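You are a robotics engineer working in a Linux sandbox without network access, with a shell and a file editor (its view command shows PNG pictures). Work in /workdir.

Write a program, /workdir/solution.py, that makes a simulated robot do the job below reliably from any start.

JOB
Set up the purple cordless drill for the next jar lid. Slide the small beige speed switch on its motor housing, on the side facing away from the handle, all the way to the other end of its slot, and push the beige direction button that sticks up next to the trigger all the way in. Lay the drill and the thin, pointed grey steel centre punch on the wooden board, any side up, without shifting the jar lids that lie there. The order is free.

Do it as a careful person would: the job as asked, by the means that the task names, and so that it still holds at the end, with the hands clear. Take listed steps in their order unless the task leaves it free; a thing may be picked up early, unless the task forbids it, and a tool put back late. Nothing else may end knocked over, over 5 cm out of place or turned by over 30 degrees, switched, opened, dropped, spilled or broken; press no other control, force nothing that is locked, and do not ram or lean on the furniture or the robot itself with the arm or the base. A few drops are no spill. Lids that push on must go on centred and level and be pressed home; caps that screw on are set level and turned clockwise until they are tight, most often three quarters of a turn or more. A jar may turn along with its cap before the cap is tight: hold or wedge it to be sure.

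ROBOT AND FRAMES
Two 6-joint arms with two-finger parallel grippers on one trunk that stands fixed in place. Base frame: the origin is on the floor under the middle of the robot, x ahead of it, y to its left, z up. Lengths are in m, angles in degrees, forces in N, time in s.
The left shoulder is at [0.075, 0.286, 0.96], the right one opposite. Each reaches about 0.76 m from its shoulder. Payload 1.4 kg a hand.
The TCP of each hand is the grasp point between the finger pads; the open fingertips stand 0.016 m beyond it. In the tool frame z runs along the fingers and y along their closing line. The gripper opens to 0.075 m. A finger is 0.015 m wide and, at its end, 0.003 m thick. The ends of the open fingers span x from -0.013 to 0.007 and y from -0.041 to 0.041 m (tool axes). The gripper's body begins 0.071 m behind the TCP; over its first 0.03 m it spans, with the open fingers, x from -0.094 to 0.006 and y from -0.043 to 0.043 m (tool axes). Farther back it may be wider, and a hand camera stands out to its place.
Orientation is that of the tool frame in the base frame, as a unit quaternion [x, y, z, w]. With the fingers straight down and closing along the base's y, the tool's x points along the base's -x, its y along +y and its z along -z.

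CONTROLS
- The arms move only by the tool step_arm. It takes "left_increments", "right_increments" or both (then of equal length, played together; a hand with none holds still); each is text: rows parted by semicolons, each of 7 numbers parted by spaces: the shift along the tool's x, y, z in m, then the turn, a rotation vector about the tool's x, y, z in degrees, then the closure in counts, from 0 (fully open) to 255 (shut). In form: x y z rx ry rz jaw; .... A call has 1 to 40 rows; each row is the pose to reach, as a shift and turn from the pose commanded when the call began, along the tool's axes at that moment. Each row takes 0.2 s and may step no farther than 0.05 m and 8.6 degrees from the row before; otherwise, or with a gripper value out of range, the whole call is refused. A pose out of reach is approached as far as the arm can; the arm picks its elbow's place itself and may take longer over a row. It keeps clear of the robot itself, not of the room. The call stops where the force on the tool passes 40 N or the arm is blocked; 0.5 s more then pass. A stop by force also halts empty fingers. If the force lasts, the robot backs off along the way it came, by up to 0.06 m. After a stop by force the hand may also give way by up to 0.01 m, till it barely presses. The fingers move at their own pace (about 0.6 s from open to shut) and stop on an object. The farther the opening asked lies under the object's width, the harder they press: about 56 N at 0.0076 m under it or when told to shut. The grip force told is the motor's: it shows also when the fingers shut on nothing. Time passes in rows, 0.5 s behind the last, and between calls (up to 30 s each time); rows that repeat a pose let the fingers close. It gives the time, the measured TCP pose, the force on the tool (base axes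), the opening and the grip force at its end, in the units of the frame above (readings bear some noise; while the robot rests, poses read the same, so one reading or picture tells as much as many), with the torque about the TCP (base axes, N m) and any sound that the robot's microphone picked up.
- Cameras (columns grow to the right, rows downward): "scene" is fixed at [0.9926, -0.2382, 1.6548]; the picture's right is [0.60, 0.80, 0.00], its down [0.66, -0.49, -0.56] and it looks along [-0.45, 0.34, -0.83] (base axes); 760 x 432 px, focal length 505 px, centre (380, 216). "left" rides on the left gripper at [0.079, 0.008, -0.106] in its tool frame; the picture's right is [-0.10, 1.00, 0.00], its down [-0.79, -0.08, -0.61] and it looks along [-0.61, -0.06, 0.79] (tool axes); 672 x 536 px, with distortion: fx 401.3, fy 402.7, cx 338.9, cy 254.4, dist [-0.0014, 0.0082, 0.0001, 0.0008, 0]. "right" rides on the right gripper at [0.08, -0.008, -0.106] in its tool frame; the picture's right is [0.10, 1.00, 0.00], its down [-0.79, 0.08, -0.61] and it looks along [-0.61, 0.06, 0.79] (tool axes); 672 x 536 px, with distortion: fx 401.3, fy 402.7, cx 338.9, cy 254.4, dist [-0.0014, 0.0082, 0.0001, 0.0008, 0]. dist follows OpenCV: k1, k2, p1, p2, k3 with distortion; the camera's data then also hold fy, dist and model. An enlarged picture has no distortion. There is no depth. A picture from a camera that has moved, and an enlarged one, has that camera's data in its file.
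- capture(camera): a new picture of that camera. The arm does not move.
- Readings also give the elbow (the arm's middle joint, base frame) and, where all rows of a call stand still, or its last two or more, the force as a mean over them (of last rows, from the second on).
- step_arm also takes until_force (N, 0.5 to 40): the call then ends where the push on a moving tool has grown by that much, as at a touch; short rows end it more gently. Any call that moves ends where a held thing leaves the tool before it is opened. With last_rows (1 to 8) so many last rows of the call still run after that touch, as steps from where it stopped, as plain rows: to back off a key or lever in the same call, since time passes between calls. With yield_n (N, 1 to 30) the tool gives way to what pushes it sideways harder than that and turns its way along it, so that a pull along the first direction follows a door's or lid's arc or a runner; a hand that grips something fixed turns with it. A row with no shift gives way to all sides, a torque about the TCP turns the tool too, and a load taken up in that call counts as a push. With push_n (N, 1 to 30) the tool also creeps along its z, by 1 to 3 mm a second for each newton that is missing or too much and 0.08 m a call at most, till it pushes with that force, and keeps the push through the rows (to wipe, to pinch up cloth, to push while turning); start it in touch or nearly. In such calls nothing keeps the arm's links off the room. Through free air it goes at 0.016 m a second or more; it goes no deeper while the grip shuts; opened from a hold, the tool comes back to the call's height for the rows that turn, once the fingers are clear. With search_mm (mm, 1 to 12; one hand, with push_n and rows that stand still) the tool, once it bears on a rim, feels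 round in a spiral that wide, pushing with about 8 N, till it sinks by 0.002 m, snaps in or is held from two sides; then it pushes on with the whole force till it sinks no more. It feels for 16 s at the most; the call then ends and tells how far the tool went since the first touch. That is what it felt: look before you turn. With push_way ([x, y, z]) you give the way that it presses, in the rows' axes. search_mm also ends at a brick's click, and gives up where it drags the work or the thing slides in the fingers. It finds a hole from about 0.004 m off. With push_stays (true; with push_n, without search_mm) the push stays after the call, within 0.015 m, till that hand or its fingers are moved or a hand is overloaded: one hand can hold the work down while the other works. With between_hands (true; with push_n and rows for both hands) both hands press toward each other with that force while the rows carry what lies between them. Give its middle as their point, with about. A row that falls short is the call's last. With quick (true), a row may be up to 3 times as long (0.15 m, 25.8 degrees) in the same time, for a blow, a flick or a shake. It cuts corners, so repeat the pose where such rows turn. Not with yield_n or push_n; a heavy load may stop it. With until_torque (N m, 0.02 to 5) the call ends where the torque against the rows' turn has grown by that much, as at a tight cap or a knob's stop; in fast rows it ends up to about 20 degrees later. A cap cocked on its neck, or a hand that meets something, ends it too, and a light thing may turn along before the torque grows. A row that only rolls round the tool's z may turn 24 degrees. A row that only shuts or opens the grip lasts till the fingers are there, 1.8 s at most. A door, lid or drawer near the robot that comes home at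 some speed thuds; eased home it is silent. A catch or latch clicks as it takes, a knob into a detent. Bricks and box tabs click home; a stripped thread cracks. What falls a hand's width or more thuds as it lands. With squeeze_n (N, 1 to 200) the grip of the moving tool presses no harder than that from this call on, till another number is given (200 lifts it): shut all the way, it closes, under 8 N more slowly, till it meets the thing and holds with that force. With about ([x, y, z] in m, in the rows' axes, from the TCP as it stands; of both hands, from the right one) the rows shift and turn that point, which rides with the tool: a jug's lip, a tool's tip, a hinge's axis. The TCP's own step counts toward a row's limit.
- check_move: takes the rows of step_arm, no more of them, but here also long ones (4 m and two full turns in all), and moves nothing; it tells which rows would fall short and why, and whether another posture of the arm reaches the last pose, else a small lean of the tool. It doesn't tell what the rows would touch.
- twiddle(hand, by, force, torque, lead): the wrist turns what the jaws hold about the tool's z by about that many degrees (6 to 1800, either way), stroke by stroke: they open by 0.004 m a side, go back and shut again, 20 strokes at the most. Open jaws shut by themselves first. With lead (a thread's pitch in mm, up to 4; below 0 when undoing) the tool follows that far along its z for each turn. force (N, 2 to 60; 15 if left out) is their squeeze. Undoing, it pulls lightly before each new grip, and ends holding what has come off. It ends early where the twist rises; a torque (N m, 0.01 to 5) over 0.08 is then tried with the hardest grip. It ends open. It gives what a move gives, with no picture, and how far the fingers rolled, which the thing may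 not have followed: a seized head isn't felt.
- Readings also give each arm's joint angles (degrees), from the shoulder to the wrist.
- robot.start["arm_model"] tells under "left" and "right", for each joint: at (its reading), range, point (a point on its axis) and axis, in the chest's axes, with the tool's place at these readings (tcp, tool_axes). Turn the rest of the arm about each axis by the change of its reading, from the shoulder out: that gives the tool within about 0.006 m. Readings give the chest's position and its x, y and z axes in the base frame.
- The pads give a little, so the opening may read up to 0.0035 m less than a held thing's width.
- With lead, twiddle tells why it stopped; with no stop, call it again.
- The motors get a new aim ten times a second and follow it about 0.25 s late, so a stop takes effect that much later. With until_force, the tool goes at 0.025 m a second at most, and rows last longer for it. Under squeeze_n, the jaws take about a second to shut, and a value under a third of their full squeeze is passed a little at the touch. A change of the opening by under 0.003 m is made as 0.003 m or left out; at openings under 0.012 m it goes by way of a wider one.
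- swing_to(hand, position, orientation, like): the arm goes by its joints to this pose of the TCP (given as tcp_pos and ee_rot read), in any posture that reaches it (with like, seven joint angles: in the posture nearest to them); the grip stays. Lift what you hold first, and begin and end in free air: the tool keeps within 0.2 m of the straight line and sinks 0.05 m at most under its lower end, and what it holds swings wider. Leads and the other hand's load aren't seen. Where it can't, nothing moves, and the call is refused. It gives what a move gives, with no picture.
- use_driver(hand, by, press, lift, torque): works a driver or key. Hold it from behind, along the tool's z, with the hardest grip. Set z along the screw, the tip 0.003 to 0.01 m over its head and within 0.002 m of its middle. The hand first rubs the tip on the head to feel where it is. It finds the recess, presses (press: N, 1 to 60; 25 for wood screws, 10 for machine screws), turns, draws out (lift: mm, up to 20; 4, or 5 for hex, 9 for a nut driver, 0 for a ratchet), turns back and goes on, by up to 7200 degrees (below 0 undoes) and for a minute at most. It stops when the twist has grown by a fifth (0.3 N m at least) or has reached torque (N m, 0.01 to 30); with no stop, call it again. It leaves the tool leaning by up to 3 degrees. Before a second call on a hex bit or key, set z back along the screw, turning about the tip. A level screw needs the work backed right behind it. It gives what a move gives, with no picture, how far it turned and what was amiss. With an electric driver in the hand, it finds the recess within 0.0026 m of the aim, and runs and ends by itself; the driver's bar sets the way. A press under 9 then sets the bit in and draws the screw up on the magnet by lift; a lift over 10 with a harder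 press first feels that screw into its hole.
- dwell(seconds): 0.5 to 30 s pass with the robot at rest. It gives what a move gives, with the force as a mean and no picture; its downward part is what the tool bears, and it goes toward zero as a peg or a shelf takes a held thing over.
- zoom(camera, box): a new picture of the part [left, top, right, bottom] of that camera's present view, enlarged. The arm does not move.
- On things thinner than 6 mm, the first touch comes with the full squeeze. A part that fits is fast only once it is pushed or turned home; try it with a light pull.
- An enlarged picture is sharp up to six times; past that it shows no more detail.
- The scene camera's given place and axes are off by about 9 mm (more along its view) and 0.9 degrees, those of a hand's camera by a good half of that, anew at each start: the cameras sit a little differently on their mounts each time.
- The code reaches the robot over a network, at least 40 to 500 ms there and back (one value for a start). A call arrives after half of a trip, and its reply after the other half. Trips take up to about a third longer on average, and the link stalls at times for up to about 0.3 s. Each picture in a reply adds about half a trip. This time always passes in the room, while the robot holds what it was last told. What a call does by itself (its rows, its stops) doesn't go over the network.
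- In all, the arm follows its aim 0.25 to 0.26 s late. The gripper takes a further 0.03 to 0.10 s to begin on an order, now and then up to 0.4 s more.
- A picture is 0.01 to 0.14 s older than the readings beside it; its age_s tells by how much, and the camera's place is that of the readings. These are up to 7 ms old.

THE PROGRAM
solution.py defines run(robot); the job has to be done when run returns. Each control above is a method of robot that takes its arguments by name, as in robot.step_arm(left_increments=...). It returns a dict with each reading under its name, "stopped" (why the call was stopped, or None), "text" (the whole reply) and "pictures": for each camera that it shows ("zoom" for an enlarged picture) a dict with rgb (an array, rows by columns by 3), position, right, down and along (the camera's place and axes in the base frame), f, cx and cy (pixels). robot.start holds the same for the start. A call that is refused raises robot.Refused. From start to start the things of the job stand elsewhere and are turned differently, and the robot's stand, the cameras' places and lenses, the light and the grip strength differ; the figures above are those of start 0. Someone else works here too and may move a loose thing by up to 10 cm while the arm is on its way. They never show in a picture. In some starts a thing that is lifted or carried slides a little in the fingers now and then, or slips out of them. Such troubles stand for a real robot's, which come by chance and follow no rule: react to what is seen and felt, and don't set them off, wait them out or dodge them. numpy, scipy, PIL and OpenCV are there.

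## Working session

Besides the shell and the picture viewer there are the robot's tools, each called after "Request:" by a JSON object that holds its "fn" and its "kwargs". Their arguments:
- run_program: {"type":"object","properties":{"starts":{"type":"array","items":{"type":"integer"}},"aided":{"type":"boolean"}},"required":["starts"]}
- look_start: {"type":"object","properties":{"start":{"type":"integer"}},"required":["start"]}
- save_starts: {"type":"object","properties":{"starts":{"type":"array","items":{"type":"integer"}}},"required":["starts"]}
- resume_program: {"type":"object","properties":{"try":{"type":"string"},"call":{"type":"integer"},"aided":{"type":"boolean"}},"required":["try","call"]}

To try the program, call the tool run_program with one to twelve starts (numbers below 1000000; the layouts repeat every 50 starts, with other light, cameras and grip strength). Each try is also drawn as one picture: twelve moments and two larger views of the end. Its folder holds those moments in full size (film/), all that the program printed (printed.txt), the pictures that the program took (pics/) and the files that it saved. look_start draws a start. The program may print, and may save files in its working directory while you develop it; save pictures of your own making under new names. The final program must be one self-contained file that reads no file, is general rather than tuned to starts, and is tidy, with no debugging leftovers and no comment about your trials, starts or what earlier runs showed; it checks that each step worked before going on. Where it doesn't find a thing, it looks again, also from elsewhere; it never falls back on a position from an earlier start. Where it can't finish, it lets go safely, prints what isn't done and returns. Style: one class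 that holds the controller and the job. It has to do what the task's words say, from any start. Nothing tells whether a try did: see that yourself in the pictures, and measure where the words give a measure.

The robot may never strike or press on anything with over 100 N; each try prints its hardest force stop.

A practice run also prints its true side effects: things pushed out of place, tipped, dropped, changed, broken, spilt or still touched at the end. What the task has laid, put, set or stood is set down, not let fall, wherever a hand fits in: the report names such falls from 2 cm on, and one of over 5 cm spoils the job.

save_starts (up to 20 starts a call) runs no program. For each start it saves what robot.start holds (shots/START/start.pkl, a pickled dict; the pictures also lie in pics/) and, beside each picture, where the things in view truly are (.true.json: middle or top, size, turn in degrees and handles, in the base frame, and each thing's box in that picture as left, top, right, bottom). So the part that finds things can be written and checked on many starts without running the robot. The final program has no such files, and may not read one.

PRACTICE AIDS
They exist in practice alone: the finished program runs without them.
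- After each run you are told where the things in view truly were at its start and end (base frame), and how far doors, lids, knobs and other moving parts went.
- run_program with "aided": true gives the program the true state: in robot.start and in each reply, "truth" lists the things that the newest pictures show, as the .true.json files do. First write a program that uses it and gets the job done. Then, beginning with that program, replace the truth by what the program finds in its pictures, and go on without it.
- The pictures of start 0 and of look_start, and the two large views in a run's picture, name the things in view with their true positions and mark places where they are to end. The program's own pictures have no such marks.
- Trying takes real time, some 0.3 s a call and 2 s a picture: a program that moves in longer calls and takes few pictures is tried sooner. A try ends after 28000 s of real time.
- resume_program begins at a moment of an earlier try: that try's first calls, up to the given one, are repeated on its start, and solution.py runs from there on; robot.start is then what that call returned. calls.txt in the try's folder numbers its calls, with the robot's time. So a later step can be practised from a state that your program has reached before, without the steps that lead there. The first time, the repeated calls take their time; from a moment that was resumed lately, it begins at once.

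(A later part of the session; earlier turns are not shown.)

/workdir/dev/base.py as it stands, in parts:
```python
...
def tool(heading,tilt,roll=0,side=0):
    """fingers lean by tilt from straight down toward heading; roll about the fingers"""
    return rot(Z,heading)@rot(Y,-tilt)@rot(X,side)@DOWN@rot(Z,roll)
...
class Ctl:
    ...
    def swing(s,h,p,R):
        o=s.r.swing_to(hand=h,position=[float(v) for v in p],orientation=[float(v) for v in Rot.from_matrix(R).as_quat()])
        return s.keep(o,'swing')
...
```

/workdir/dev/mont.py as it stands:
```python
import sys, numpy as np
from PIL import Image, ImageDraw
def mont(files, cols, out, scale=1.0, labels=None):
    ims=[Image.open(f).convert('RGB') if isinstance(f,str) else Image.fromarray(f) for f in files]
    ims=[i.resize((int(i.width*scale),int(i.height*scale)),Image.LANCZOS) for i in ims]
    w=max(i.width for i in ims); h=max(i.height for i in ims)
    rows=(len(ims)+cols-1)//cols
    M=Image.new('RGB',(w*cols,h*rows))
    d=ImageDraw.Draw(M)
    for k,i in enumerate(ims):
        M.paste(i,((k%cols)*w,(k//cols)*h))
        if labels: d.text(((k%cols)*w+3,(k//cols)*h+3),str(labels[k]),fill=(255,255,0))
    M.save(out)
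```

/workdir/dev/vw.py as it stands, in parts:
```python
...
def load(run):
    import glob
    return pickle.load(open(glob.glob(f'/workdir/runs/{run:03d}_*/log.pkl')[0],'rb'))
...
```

View /workdir/view/a.png

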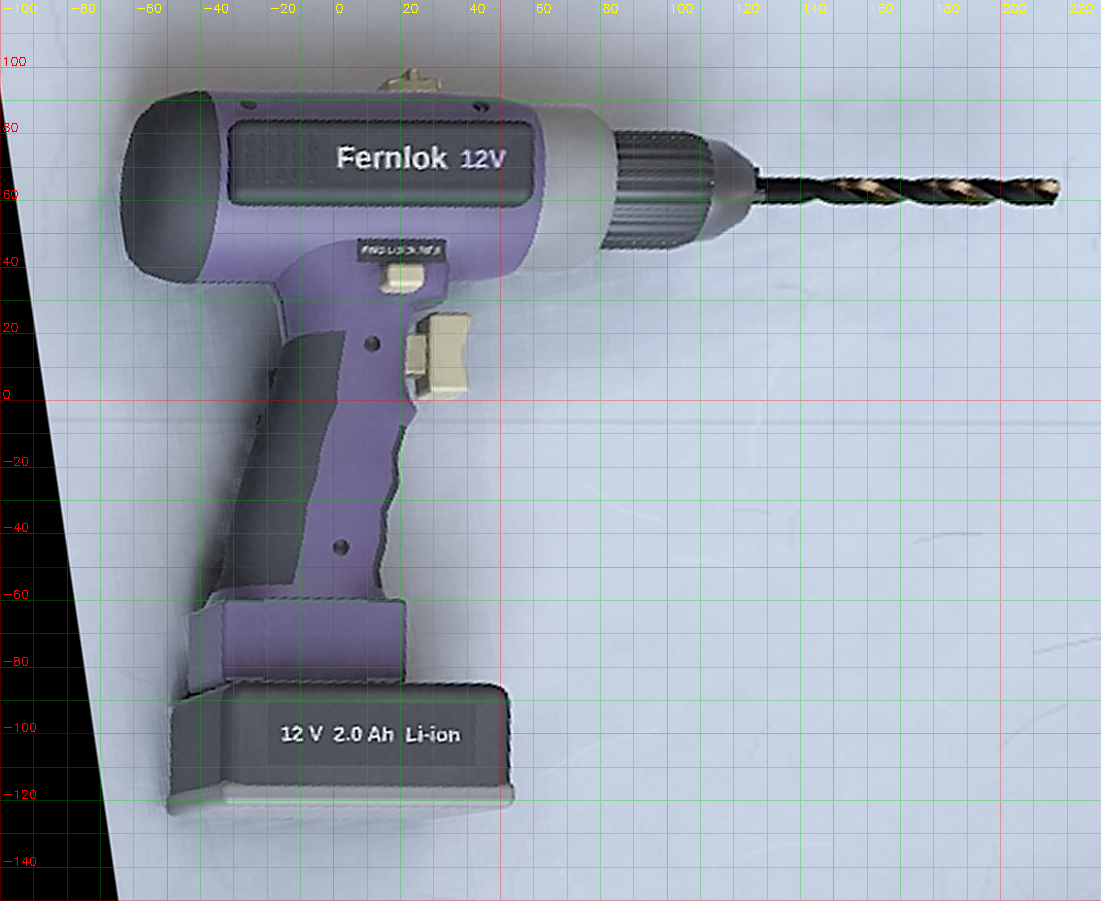

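```bash
cd /workdir/dev; cat > vis.py <<'E'
import numpy as np, cv2
from scipy.spatial import ConvexHull
from scipy.spatial.transform import Rotation as Rot
X,Y,Z=np.eye(3)
def rot(axis,deg): return Rot.from_rotvec(np.asarray(axis,float)*np.radians(deg)).as_matrix()
def unit(v): return v/np.maximum(np.linalg.norm(v,axis=-1,keepdims=True),1e-12)
class Pose:
    def __init__(s,p=(0,0,0),R=np.eye(3)): s.p=np.array(p,float); s.R=np.array(R,float)
    def __call__(s,pts): return np.asarray(pts)@s.R.T+s.p
    def __matmul__(s,o): return Pose(s(o.p),s.R@o.R)
    def inv(s): return Pose(-s.R.T@s.p,s.R.T)
    @property
    def yaw(s): return float(np.degrees(np.arctan2(s.R[1,0],s.R[0,0])))
def flat(x,y,z,yaw): return Pose((x,y,z),rot(Z,yaw))
# colour classes: log brightness, purple, warmth
TINT=dict(table=(0,0,0),purple=(-1.0,0.6,-0.3),black=(-1.5,0,0),grey=(-0.45,0,0.1),beige=(-0.2,-0.2,0.6),wood=(-0.8,-0.1,1.0),steel=(-1.0,0,0))
class Solid:
    def __init__(s,pts,tint,name=''):
        h=ConvexHull(np.asarray(pts,float)/1000); s.tint=np.array(TINT[tint],float); s.name=name; s.kind=tint
        s.pts=h.points[h.vertices]; s.faces=h.equations
        s.planes=np.unique(np.round(h.equations,6),axis=0)
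        f,k=np.nonzero(h.neighbors>np.arange(len(h.neighbors))[:,None])
        s.pair=np.c_[f,h.neighbors[f,k]]
        s.ends=h.points[np.c_[h.simplices[f,(k+1)%3],h.simplices[f,(k+2)%3]]]
    def outline(s,eye,step):
        front=s.faces[:,:3]@eye+s.faces[:,3]>0
        sel=front[s.pair[:,0]]!=front[s.pair[:,1]]
        a,b=s.ends[sel,0],s.ends[sel,1]
        L=np.linalg.norm(b-a,axis=1); cum=np.cumsum(L)
        at=np.arange(step/2,cum[-1],step); i=np.searchsorted(cum,at)
        P=b[i]+(a[i]-b[i])*((cum[i]-at)/L[i])[:,None]
        N=unit(np.cross(b[i]-a[i],P-eye))
        N*=np.sign(np.einsum('ij,ij->i',N,P-s.pts.mean(0)))[:,None]
        return P,N
    def hit(s,eye,P):
        num=-(s.planes[:,:3]@eye+s.planes[:,3]); den=(P-eye)@s.planes[:,:3].T
        t=num/np.where(np.abs(den)<1e-12,1e-12,den)
        tin=np.where(den<0,t,-np.inf).max(1); tout=np.where(den>=0,t,np.inf).min(1)
        return np.where(tin<tout,tin,np.inf)
    def dist(s,P): return (P@s.planes[:,:3].T+s.planes[:,3]).max(-1)
def lathe(prof,y=0,z=0,n=24):
    a=np.arange(n)*2*np.pi/n
    return [(x,y+r*np.cos(t),z+r*np.sin(t)) for x,r in prof for t in a]
def block(x,y,z,r=0):
    out=[]
    dirs=[unit(np.array(d,float)) for d in [(1,0,0),(0,1,0),(0,0,1),(1,1,0),(1,0,1),(0,1,1),(1,1,1)]] if r else [np.zeros(3)]
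    for i in (0,1):
        for j in (0,1):
            for k in (0,1):
                sg=np.array([i,j,k])*2-1
                out+=[np.array([x[i],y[j],z[k]])-sg*r+sg*r*d for d in dirs]
    return out
def oval(secs,n=20):
    a=np.arange(n)*2*np.pi/n
    return [((x0+x1)/2+(x1-x0)/2*np.cos(t),y,h*np.sin(t)) for y,x0,x1,h in secs for t in a]
class View:
    def __init__(s,pic,shift=np.zeros(3)):
        s.rgb=pic['rgb']; s.eye=np.array(pic['position'],float)+shift
        s.A=Rot.from_matrix(np.array([pic['right'],pic['down'],pic['along']],float)).as_matrix()
        s.f=np.array([pic['f'],pic.get('fy',pic['f'])]); s.c=np.array([pic['cx'],pic['cy']])-0.5
        s.dist=pic.get('dist'); s.h,s.w=s.rgb.shape[:2]
        s.blocked=np.zeros((s.h,s.w),np.uint8); s._feat={}
    def project(s,P):
        q=(np.asarray(P)-s.eye)@s.A.T; u=q[...,:2]/np.maximum(q[...,2:],1e-3)
        if s.dist is not None:
            k1,k2,p1,p2,k3=s.dist; x,y=u[...,0],u[...,1]; r=np.minimum(x*x+y*y,2)
            g=1+r*(k1+r*(k2+r*k3))
            u=np.stack([x*g+2*p1*x*y+p2*(r+2*x*x),y*g+2*p2*x*y+p1*(r+2*y*y)],-1)
        return u*s.f+s.c
    def ray(s,uv):
        u=(np.asarray(uv,float)-s.c)/s.f
        return np.concatenate([u,np.ones_like(u[...,:1])],-1)@s.A
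    def ground(s,uv,z):
        d=s.ray(uv); return s.eye+d*((z-s.eye[2])/d[...,2:])
    def feat(s,blur):
        blur=round(blur*2)/2
        if blur not in s._feat:
            im=s.rgb.astype(np.float32)
            if blur: im=cv2.GaussianBlur(im,(0,0),blur)
            r,g,b=np.moveaxis(np.log(im+14),-1,0)
            s._feat[blur]=np.dstack([(r+g+b)/3,r+b-2*g,r-b])
        return s._feat[blur]
    def free(s,uv):
        i=np.round(uv).astype(int); ins=(i[...,0]>=0)&(i[...,0]<s.w)&(i[...,1]>=0)&(i[...,1]<s.h)
        return ins&(s.blocked[np.clip(i[...,1],0,s.h-1),np.clip(i[...,0],0,s.w-1)]==0)
def sample(img,uv):
    uv=uv.astype(np.float32)
    return cv2.remap(img,uv[...,0],uv[...,1],cv2.INTER_LINEAR,borderMode=cv2.BORDER_REPLICATE)
GAIN=np.array([1.0,1.5,1.2])
def contour(parts,eye,step,back):
    Ps,Ns,own=[],[],[]
    for k,s in enumerate(parts):
        P,N=s.outline(eye,step); Ps.append(P);Ns.append(N);own+=[k]*len(P)
    P,N,own=np.vstack(Ps),np.vstack(Ns),np.array(own)
    tin=np.array([s.hit(eye,P-0.0005*N) for s in parts]); tout=np.array([s.hit(eye,P+0.0005*N) for s in parts])
    reach=np.linalg.norm(P-eye,axis=1)
    keep=(tin.argmin(0)==own)&np.isfinite(tin.min(0))&((tout.min(0)-1)*reach>-0.004)
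    tints=np.array([s.tint for s in parts])
    outer=np.where(np.isfinite(tout.min(0))[:,None],tints[tout.argmin(0)],back)
    diff=(outer-tints[own])*GAIN
    keep&=np.linalg.norm(diff,axis=1)>0.2
    return P[keep],N[keep],unit(diff[keep]),own[keep]
def edges(view,P,N,E,span):
    """offset (m along N) and strength of the best edge near each point"""
    uv=view.project(P); d=(view.project(P+1e-3*N)-uv)*1e3
    scale=np.median(np.linalg.norm(d,axis=1))
    pitch=max(span/14,0.5/scale); n=max(int(span/pitch),4)
    s=np.arange(-n-1,n+2)*pitch
    Q=uv[:,None]+d[:,None]*s[None,:,None]
    prof=np.einsum('ijk,ik->ij',sample(view.feat(max(0.5,0.8*pitch*scale)),Q),E*GAIN)
    g=prof[:,2:]-prof[:,:-2]; s=s[1:-1]
    g/=max(1,0) 
    k=np.clip((g*np.exp(-0.5*(s/(n*pitch))**2*1.5)).argmax(1),1,len(s)-2); i=np.arange(len(P))
    a,b,c=g[i,k-1],g[i,k],g[i,k+1]
    peak=(b>=a)&(b>=c)&(b>0)
    off=s[k]+pitch*np.where(peak,0.5*(a-c)/np.minimum(a-2*b+c,-1e-9),0)
    seen=view.free(Q[:,0])&view.free(Q[:,-1])
    return off,np.where(peak&seen,b,0),seen
def fit(view,parts,pose,spans=(8,8,5,5,3,3,2,1.5,1,1),back='table',step=0.002,stiff=(0.05,0.05,0.02,0.06,0.06,0.5),info=None):
    p0=pose; prior=np.diag(1/np.array(stiff)**2)
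    for span in spans:
        span=span/1000
        P,N,E,own=contour(parts,pose.inv()(view.eye),step,TINT[back])
        P,N=pose(P),N@pose.R.T
        if len(P)<10: return pose,0,0
        off,st,seen=edges(view,P,N,E,span)
        w0=np.clip(st/0.15,0,1)
        J=np.c_[N,np.cross(P-pose.p,N)]
        x0=np.r_[pose.p-p0.p,Rot.from_matrix(pose.R@p0.R.T).as_rotvec()]
        x=np.zeros(6); px=np.linalg.norm(pose.p-view.eye)/view.f[0]
        for c in (1.0,0.6,0.4,0.3):
            sig=max(span*c,0.8*px)
            w=w0*np.exp(-0.5*((off-J@x)/sig)**2)/(3*sig)**2
            x=np.linalg.solve(J.T@(J*w[:,None])+prior,J.T@(w*off)-prior@x0)
        pose=Pose(pose.p+x[:3],Rot.from_rotvec(x[3:]).as_matrix()@pose.R)
    res=off-J@x
    good=(np.abs(res)<max(0.0005,px))&(st>0.05)
    if info is not None: info.update(P=P,N=N,off=off,st=st,seen=seen,good=good,own=own,res=res,H=J.T@(J*w[:,None])+prior)
    return pose,good.sum()/max(seen.sum(),1),seen.mean()
E
cat > model.py <<'E'
from vis import *
PAR=dict(ya=60.5,xr=-68.5,rr=12,xr1=-65,rr1=20,xr2=-56,rr2=26,xc=-45,rc=28.5,xm=-10,rm=28.7,xm2=33,rm2=27.5,xf=50,rf=25,xg=66,rg=24,xg2=73,rg2=19.5,
 rk=17.5,xk=102,xk2=107,rk2=15.5,xn=119,rn=8,xb=212,rb=4,
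 px0=-48,px1=45,pw=12.5,pz=33,pr=3.5,
 hy0=17,hy1=-20,hy2=-62,ha0=-20,ha1=-31,ha2=-40,hb0=17,hb1=14,hb2=10,hz=16,
 fx0=-44,fx1=9,fy=-66,fz=22,bx0=-48.5,bx1=35.5,by1=-90,by0=-120,bz=33,br=4,by00=-126,
 tx0=21,tx1=33,ty0=-1,ty1=23,tz=8,ux=6.4,uy=29,uw=6,uh=4,uz=26,sx=14.1,sw=8.5,sy=93,sz=7,ry=97,rw=2,rz=7)
def drill(d,slide=0,push=0):
    g=type('P',(),d); ya=g.ya
    return [Solid(lathe([(g.xr,g.rr),(g.xr1,g.rr1),(g.xr2,g.rr2),(g.xc,g.rc)],ya),'black','cap'),
      Solid(lathe([(g.xc,g.rc),(g.xm,g.rm),(g.xm2,g.rm2),(g.xf,g.rf)],ya),'purple','motor'),
      Solid(lathe([(g.xf,g.rf),(g.xg,g.rg),(g.xg2,g.rg2)],ya),'grey','collar'),
      Solid(lathe([(g.xg2,g.rk),(g.xk,g.rk),(g.xk2,g.rk2)],ya,n=16),'black','chuck'),
      Solid(lathe([(g.xk2,g.rk2),(g.xn,g.rn)],ya,n=16),'steel','nose'),
      Solid(lathe([(g.xn,g.rb),(g.xb,g.rb)],ya,n=8),'black','bit'),
      Solid(block((g.px0,g.px1),(ya-g.pw,ya+g.pw),(-g.pz,g.pz),g.pr),'black','pad'),
      Solid(oval([(g.hy0,g.ha0,g.hb0,g.hz),(g.hy1,g.ha1,g.hb1,g.hz+1),(g.hy2,g.ha2,g.hb2,g.hz)]),'steel','handle'),
      Solid(oval([(g.hy0,g.ha0,g.hb0,g.hz),(40,-22,24,g.hz+1)]),'purple','neck'),
      Solid(block((g.fx0,g.fx1),(g.by1,g.fy),(-g.fz,g.fz),2),'purple','foot'),
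      Solid(block((g.bx0,g.bx1),(g.by0-3,g.by1),(-g.bz,g.bz),g.br),'black','battery'),
      Solid(block((g.bx0-.5,g.bx1+.5),(g.by00,g.by0),(-g.bz-.3,g.bz+.3),2),'grey','sole'),
      Solid(block((g.tx0,g.tx1),(g.ty0,g.ty1),(-g.tz,g.tz),1.5),'beige','trigger'),
      Solid(block((g.ux-g.uw,g.ux+g.uw),(g.uy-g.uh,g.uy+g.uh),(0,g.uz-push),1.5),'beige','button'),
      Solid(block((g.sx-slide-g.sw,g.sx-slide+g.sw),(84,g.sy),(-g.sz,g.sz),1),'beige','plate'),
      Solid(block((g.sx-slide-g.rw,g.sx-slide+g.rw),(88,g.ry),(-g.rz,g.rz),1),'beige','rib')]
def finger(side,half):
    pts=[(6,0,16),(-6,0,16),(6,2,16),(-6,2,16),(6,7.2,-12),(-31,7.2,-12),(-31,0,-12),(6,25,-55),(-70,25,-55),(6,26,-69),(-94,26,-69),(-94,0,-69),(6,0,-69),(-92,26,-55),(-92,0,-55)]
    return np.array([(x,side*(y+half*1000),z) for x,y,z in pts])/1000
def mask_hand(view,tool,width,grow=0.025):
    rail=np.array(block((-94,12),(-48,48),(-85,-67)))/1000
    for pts in (finger(1,width/2),finger(-1,width/2),rail):
        cv2.fillConvexPoly(view.blocked,cv2.convexHull(np.clip(view.project(tool(pts)),-2e4,2e4).astype(np.int32)),1)
    k=int(grow*view.f[0]); view.blocked=(cv2.distanceTransform(1-view.blocked,cv2.DIST_L2,3)<k).astype(np.uint8)
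def overlay(view,info,scale=1):
    im=(255*(view.rgb/255.)**0.7).astype(np.uint8)
    im[view.blocked>0]//=2
    im=cv2.resize(im,None,fx=scale,fy=scale,interpolation=cv2.INTER_CUBIC)
    uv=(view.project(info['P'])+0.5)*scale-0.5
    for u,g,s in zip(uv,info['good'],info['seen']):
        if s: cv2.circle(im,(int(round(u[0])),int(round(u[1]))),1,(0,255,0) if g else (255,0,0),-1)
    return im
def toolpose(o,h): return Pose(o[h+'_tcp_pos'],Rot.from_quat(o[h+'_ee_rot']).as_matrix())
E
cat > t1.py <<'E'
from vw import load,mont
from model import *
import time,pickle
np.set_printoptions(precision=1,suppress=True,linewidth=160)
def dataset():
    out=[]
    for run,D in ((6,flat(0.412,-0.188,0.793,90)),(4,flat(0.672,-0.16,0.793,135))):
        L=load(run); last=None; cam='scene'
        for t,o in L:
            if 'right_tcp_pos' in o: last=o
            if t in('cap','zoom'):
                pic=list(o['pictures'].values())[0]; v=View(pic)
                if v.eye[2]<1.4: mask_hand(v,toolpose(last,'right'),last['right_width'])
                if v.free(v.project(D.p)): out.append((v,D,t))
    return out
if __name__=='__main__':
    M=drill(PAR); ims=[]
    for v,D,t in dataset():
        t0=time.time(); info={}
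        p,q,s=fit(v,M,D,info=info)
        e=D.inv()@p
        print(t,e.p*1000,np.degrees(Rot.from_matrix(e.R).as_rotvec()),round(q,2),round(s,2),round(time.time()-t0,2))
        ims.append(overlay(v,info))
    mont([ims[i] for i in (0,7,15,29,32,38)],3,'../view/a.png')
E
python3 t1.py
```

```text
cap [-1.8  7.7 -1. ] [-0.8  0.4  4.4] 0.22 0.78 0.27
zoom [-2.   7.3 -1.6] [-0.9  2.4  4.2] 0.27 0.45 0.27
cap [ 0.2 11.8 -2.6] [0.1 0.7 4.2] 0.2 0.89 0.26
zoom [-4.1 10.7  1.7] [-1.  -0.7  3.8] 0.3 0.56 0.26
cap [-0.1  6.9 -6.6] [-1.3  0.3  4.1] 0.3 0.86 0.24
zoom [-0.1  7.2 -5.9] [-0.7  0.7  4.3] 0.32 0.56 0.27
cap [-3.9  6.1 -1.5] [1.1 0.5 5.1] 0.34 0.94 0.24
zoom [-3.6  6.2 -0.3] [ 1.6 -0.4  5. ] 0.31 0.69 0.26
cap [ 4.7  0.6 -5.5] [-0.9  0.2  4.5] 0.34 0.93 0.24
zoom [ 3.9  1.7 -4.1] [-0.6  1.   4.5] 0.32 0.82 0.26
cap [ 5.7 -0.7 -3.2] [-1.2  0.3  4.6] 0.34 0.82 0.25
zoom [ 5.5 -0.3 -2.7] [-0.9  1.   4.7] 0.4 0.63 0.27
cap [ 7.  -2.9 -3.2] [-1.   0.7  4.3] 0.28 0.89 0.24
zoom [ 6.8 -2.6 -3.5] [-0.4  1.   4.5] 0.35 0.54 0.25
cap [ 8.6 -0.5 -3.2] [-1.7 -1.3  4.5] 0.3 1.0 0.24
zoom [ 6.3  0.8 -0.1] [-1.  -1.4  4.8] 0.34 0.77 0.26
cap [ 5.8 -4.6 -6.2] [-1.1  1.4  4.5] 0.33 0.94 0.25
zoom [ 6.6 -6.8 -8.7] [-0.8  2.5  4.6] 0.32 0.78 0.26
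cap [ 4.6 -2.4 -2.3] [0.3 0.9 4.9] 0.36 0.75 0.24
zoom [ 4.7 -3.2 -3.7] [0.5 1.7 5.2] 0.33 0.56 0.25
cap [ 3.6 -4.3 -4.2] [0.6 1.2 4.8] 0.34 0.83 0.23
zoom [ 3.9 -3.5 -3.5] [0.9 1.4 5. ] 0.28 0.7 0.26
cap [ 2.2 -6.4 -1. ] [0.4 0.7 5. ] 0.3 0.73 0.24
zoom [ 2.2 -4.6  1.8] [0.8 0.5 5.1] 0.4 0.53 0.25
cap [ 1.4 -7.8 -1.3] [0.1 2.  4.6] 0.3 0.77 0.24
zoom [ 1.5 -7.6 -1. ] [0.2 1.8 4.7] 0.33 0.66 0.26
cap [-1.8 -8.1 -5.7] [-0.6  1.5  4.6] 0.29 0.76 0.23
zoom [-1.5 -9.9 -7.4] [-0.7  1.7  4.6] 0.34 0.77 0.24
cap [-1.8 -4.8 -7.3] [-1.9  0.7  4.5] 0.36 0.69 0.23
zoom [-3.  -3.4 -2.1] [-0.9  0.4  5.1] 0.34 0.63 0.25
cap [ -4.8 -11.5   0.2] [0.7 1.4 4.7] 0.31 0.72 0.23
zoom [ -7.3 -15.3  -3. ] [0.6 1.7 5. ] 0.3 0.66 0.25
zoom [ 7.   3.6 -4.8] [1.2 1.3 0.2] 0.45 1.0 0.23
zoom [ 4.7  3.3 -3.6] [ 0.5 -1.3 -0.2] 0.46 0.59 0.24
cap [ 0.4 -2.8 -3.7] [-1.  -0.4 -2.8] 0.16 0.9 0.22
zoom [-0.8  2.8 -0.5] [ 1.4  0.2 -0.9] 0.13 0.71 0.25
cap [-1.9 22.9  8.2] [ 2.1 -0.2 -2.7] 0.15 0.83 0.23
zoom [-0.   7.9  9.2] [4.7 0.9 1.2] 0.17 0.8 0.24
cap [ -4.2 -13.5  -1. ] [ 2.2 -0.9  0.1] 0.22 0.83 0.23
zoom [ -4.6 -10.5   0.2] [ 2.4  0.5 -0.2] 0.2 0.74 0.26
cap [-6.1 -3.9  3.1] [-1.6 -1.  -0. ] 0.31 0.76 0.23
zoom [-4.2 -1.8  4.4] [-1.  -1.9 -0.3] 0.27 0.62 0.25
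cap [2.1 3.3 4.7] [-0.1 -1.4 -1.7] 0.12 0.89 0.24
zoom [ -9.4 -15.2 -13.9] [-0.7 -0.9  2.7] 0.14 0.59 0.26
zoom [ 7.5  3.9 -6.6] [1.  1.  0.3] 0.6 1.0 0.23
```

View /workdir/view/a.png

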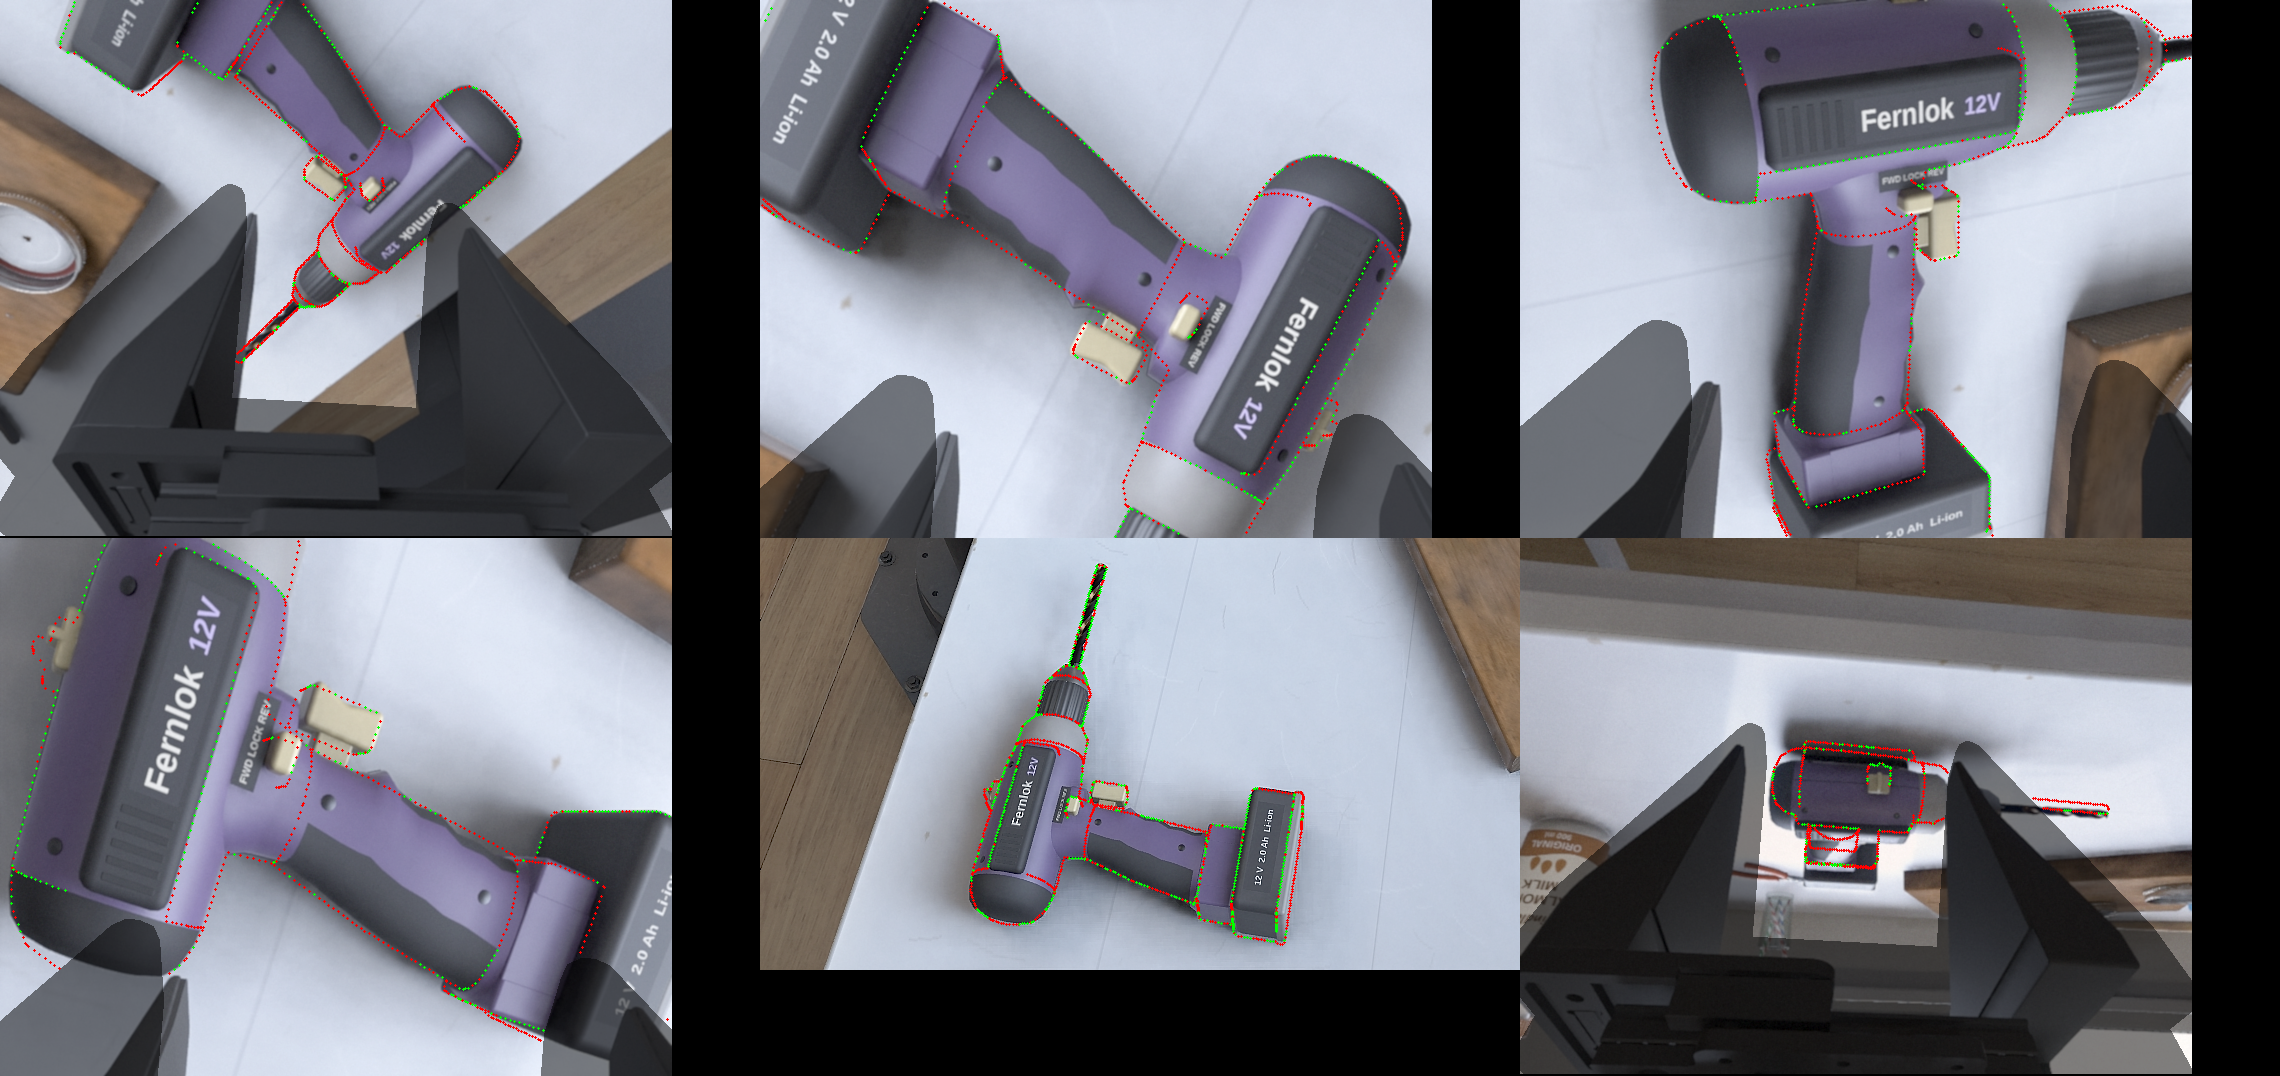

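```bash
cd /workdir/dev; cat >> vis.py <<'E'
def search(view,parts,guesses,radius,grain,back='table',step=0.008):
    """best shift on the level for each guess, by the contrast across the outline"""
    n=int(radius/grain); g=np.arange(-n,n+1)*grain
    shifts=np.stack(np.meshgrid(g,g,[0.]),-1).reshape(-1,3); out=[]
    for pose in guesses:
        P,N,E,own=contour(parts,pose.inv()(view.eye),step,TINT[back])
        P,N=pose(P),N@pose.R.T
        F=view.feat(max(0.5,0.5*grain*view.f[0]/np.linalg.norm(pose.p-view.eye)))
        uv=view.project(P[None]+shifts[:,None]); d=view.project(P+0.8*grain*N)-view.project(P)
        c=np.einsum('ijk,jk->ij',sample(F,uv+d)-sample(F,uv-d),E*GAIN)
        seen=view.free(uv)
        sc=(np.clip(c,-0.3,0.5)*seen).sum(1)/np.maximum(seen.sum(1),0.7*len(P))
        k=sc.argmax(); out.append((sc[k],Pose(pose.p+shifts[k],pose.R)))
    return sorted(out,key=lambda t:-t[0])
E
python3 - <<'E'
s=open('model.py').read()
s=s.replace("Solid(block((g.px0,g.px1),(ya-g.pw,ya+g.pw),(-g.pz,g.pz),g.pr),'black','pad'),","Solid(block((g.px0,g.px1),(ya-g.pw,ya+g.pw),(g.pz0,g.pz),g.pr),'black','pad'),\n      Solid(block((g.px0,g.px1),(ya-g.pw,ya+g.pw),(-g.pz,-g.pz0),g.pr),'black','pad2'),")
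s=s.replace("pr=3.5,","pr=3,pz0=22,uz0=14,").replace("'steel','handle'","'purple','handle'").replace("(0,g.uz-push)","(g.uz0,g.uz-push)").replace("(84,g.sy)","(86.5,g.sy)")
open('model.py','w').write(s)
E
cat > t2.py <<'E'
from t1 import *
import json,os
par=dict(PAR)
if os.path.exists('par.json'): par.update(json.load(open('par.json')))
DS=dataset(); M=drill(par); poses=[]
for v,D,t in DS:
    r=search(v,M,[Pose(D.p,rot(Z,a)@D.R) for a in (-5,0,5)],0.03,0.004)
    poses.append(fit(v,M,r[0][1],spans=(5,4,3,2,1.5))[0])
keys=[k for k in par if k not in('ya','pr','br')]
sig={k:3.0 for k in keys}; sig.update(pz=0.02,bz=0.1,ux=0.05,sx=0.05,uy=0.05,by00=0.1,xr=0.3,tx1=1,xb=2)
for it,span in enumerate([3,3,2.5,2,2,1.5,1.5,1.2,1,1,1,1]):
    M=drill(par); Md=[drill({**par,k:par[k]+0.2}) for k in keys]
    H=np.diag([1/(sig[k]*1e-3)**2 for k in keys]); b=-H@np.array([(par[k]-PAR[k])*1e-3 for k in keys]); qs=[]; back=[]
    for i,(v,D,t) in enumerate(DS):
        info={}; poses[i],q,_=fit(v,M,poses[i],spans=(span,span),info=info); qs.append(q)
        Nm=info['N']@poses[i].R; Jp=np.zeros((len(Nm),len(keys)))
        for j in range(len(M)):
            m=info['own']==j
            if not m.any(): continue
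            h0=(Nm[m]@M[j].pts.T).max(1)
            for a,Mk in enumerate(Md): Jp[m,a]=((Nm[m]@Mk[j].pts.T).max(1)-h0)/0.0002
        J=np.c_[info['N'],np.cross(info['P']-poses[i].p,info['N'])]
        r=info['res']; w=np.clip(info['st']/0.15,0,1)*np.exp(-0.5*(r/(span*0.0006))**2)/0.001**2
        A=J.T@(J*w[:,None])+np.eye(6); B=J.T@(Jp*w[:,None])
        H+=Jp.T@(Jp*w[:,None])-B.T@np.linalg.solve(A,B); b+=Jp.T@(w*r)-B.T@np.linalg.solve(A,J.T@(w*r))
    dx=np.clip(np.linalg.solve(H,b)*1e3,-1.5,1.5)
    for k,d in zip(keys,dx): par[k]+=d
    print(it,np.mean(qs),np.abs(dx).max(),flush=True)
json.dump(par,open('par.json','w')); print({k:round(float(v),1) for k,v in par.items()})
M=drill(par); ims=[]
for (v,D,t),p in zip(DS,poses):
    info={}; p,q,s=fit(v,M,p,spans=(2,1.5,1),info=info); e=D.inv()@p
    print(t,e.p*1000,np.degrees(Rot.from_matrix(e.R).as_rotvec()),round(q,2),round(s,2))
    ims.append(overlay(v,info))
mont([ims[i] for i in (0,7,15,29,32,39)],3,'../view/a.png')
E
time python3 t2.py
```

```text
0 0.3868932535266528 1.5
1 0.5310643480125953 1.5
2 0.5723930367237432 1.5
3 0.5704114287842279 1.5
4 0.5840218566791218 1.303175670723952
5 0.5383275239902235 1.15998213180402
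6 0.5473966435293641 0.3775278430013842
7 0.52939311356069 1.5
8 0.5106739002263592 0.9288844114955774
9 0.5139741471388842 0.8491494286781709
10 0.5080897268919511 0.8785983024281498
11 0.5160349083488119 0.46356468125929917
{'ya': 60.5, 'xr': -67.5, 'rr': 16.6, 'xr1': -64.3, 'rr1': 23.6, 'xr2': -55.4, 'rr2': 27.5, 'xc': -49.4, 'rc': 28.4, 'xm': -10.5, 'rm': 28.3, 'xm2': 34.4, 'rm2': 27.8, 'xf': 47.7, 'rf': 25.0, 'xg': 65.7, 'rg': 24.3, 'xg2': 71.0, 'rg2': 21.0, 'rk': 17.2, 'xk': 96.6, 'xk2': 104.4, 'rk2': 16.1, 'xn': 117.2, 'rn': 9.9, 'xb': 211.8, 'rb': 3.3, 'px0': -46.3, 'px1': 42.1, 'pw': 11.9, 'pz': 33.0, 'pr': 3.0, 'pz0': 23.4, 'uz0': 14.0, 'hy0': 15.0, 'hy1': -18.8, 'hy2': -63.3, 'ha0': -20.3, 'ha1': -29.9, 'ha2': -42.4, 'hb0': 14.6, 'hb1': 13.5, 'hb2': 6.9, 'hz': 20.1, 'fx0': -44.9, 'fx1': 10.2, 'fy': -66.8, 'fz': 20.2, 'bx0': -47.5, 'bx1': 36.4, 'by1': -92.6, 'by0': -123.1, 'bz': 33.0, 'br': 4.0, 'by00': -126.0, 'tx0': 20.4, 'tx1': 32.5, 'ty0': -2.3, 'ty1': 21.7, 'tz': 7.0, 'ux': 6.4, 'uy': 28.9, 'uw': 5.7, 'uh': 3.8, 'uz': 26.0, 'sx': 14.1, 'sw': 9.3, 'sy': 92.9, 'sz': 5.8, 'ry': 95.1, 'rw': 1.5, 'rz': 8.6}
cap [-1.2  8.5 -2.3] [-0.1  0.1  4.2] 0.44 0.78
zoom [-1.1  8.2 -2.4] [0.7 0.8 4.3] 0.56 0.45
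cap [ 1.1 13.5 -4.5] [0.3 0.2 4.2] 0.41 0.9
zoom [ 0.5 11.9 -2.7] [0.8 0.8 4.4] 0.52 0.56
cap [ 2.1  7.8 -7.5] [-0.3  1.9  3.9] 0.44 0.87
zoom [ 1.9  7.8 -6.7] [-0.   2.2  4.1] 0.57 0.56
cap [-3.2  7.3 -3.6] [2.  2.5 4.8] 0.49 0.95
zoom [-3.1  7.1 -2.6] [2.2 2.3 4.6] 0.53 0.71
cap [ 6.2  1.  -6. ] [-0.4  3.   3.4] 0.5 0.93
zoom [ 6.2  1.3 -5.9] [-0.1  2.8  3.5] 0.57 0.83
cap [ 6.8  0.2 -3.9] [-0.   3.1  3.7] 0.55 0.84
zoom [ 7.1  0.1 -3.9] [0.  2.9 3.8] 0.58 0.63
cap [ 8.1 -2.3 -3.1] [-0.4  2.1  3.8] 0.52 0.88
zoom [ 7.7 -1.8 -2.8] [-0.   2.1  3.8] 0.65 0.53
cap [ 9.1  0.4 -2.1] [-0.4  1.4  4.1] 0.5 1.0
zoom [ 8.7  0.5 -2.4] [-0.2  1.1  4. ] 0.59 0.78
cap [ 6.3 -3.1 -5.1] [0.1 2.8 3.9] 0.5 0.94
zoom [ 6.4 -3.  -4.8] [0.4 2.6 4. ] 0.58 0.77
cap [ 5.5 -1.9 -3.1] [1.3 2.8 4.3] 0.52 0.76
zoom [ 5.4 -1.5 -3.3] [1.7 2.5 4.3] 0.56 0.56
cap [ 4.5 -4.  -4.5] [1.4 3.1 4.1] 0.45 0.86
zoom [ 4.8 -3.4 -4. ] [1.5 2.7 4.2] 0.59 0.71
cap [ 3.4 -6.3 -1.9] [0.9 1.9 4.3] 0.48 0.73
zoom [ 3.4 -6.1 -1.6] [1.1 2.  4.2] 0.59 0.53
cap [ 2.5 -7.6 -1.5] [0.7 2.9 3.8] 0.44 0.76
zoom [ 2.4 -7.5 -1.6] [0.8 2.9 3.7] 0.59 0.65
cap [-1.1 -7.2 -5.1] [0.1 2.7 3.6] 0.49 0.77
zoom [-0.9 -6.8 -4.4] [0.4 2.5 3.6] 0.62 0.77
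cap [-0.8 -4.3 -6.9] [-0.6  0.9  4. ] 0.51 0.69
zoom [-0.8 -3.7 -6.1] [0.2 1.1 4. ] 0.63 0.64
cap [ -4.1 -10.2   1.2] [1.3 2.9 3.5] 0.41 0.69
zoom [-3.1 -8.7  2.1] [1.8 2.8 3.4] 0.52 0.62
zoom [ 10.4   6.3 -12.6] [ 0.2 -0.1 -0.3] 0.68 1.0
zoom [ 10.5   6.3 -12.8] [ 0.3 -0.1 -0.4] 0.71 0.6
cap [ -9.7 -12.8   3.4] [-3.4 -0.6  0.1] 0.5 0.82
zoom [-8.  -9.8  6.1] [-2.9 -0.3 -0.3] 0.43 0.63
cap [ -3.4 -53.7  -2.1] [-4.2 -1.7  3.4] 0.31 0.86
zoom [ -3.5 -49.5  -3.4] [-0.9 -1.2  3.4] 0.21 0.85
cap [ -5.6 -13.9  12.8] [-0.8  0.8 -0. ] 0.53 0.82
zoom [ -5.5 -12.4  12.6] [-0.   0.8  0.1] 0.5 0.75
cap [-8.9 -4.  -1.6] [-2.9 -1.9 -0.2] 0.5 0.71
zoom [-8.4 -3.1 -0.2] [-2.7 -1.8 -0.3] 0.42 0.56
cap [-12.3 -14.8  -3. ] [ 0.6  1.6 -1.3] 0.37 0.94
zoom [-11.7 -18.7   1.1] [-4.   1.7 -0.6] 0.43 0.55
zoom [ 11.1   6.9 -15.2] [ 0.6 -0.3 -0.3] 0.76 1.0
real	1m2.426s
user	1m37.815s
sys	0m1.082s
```

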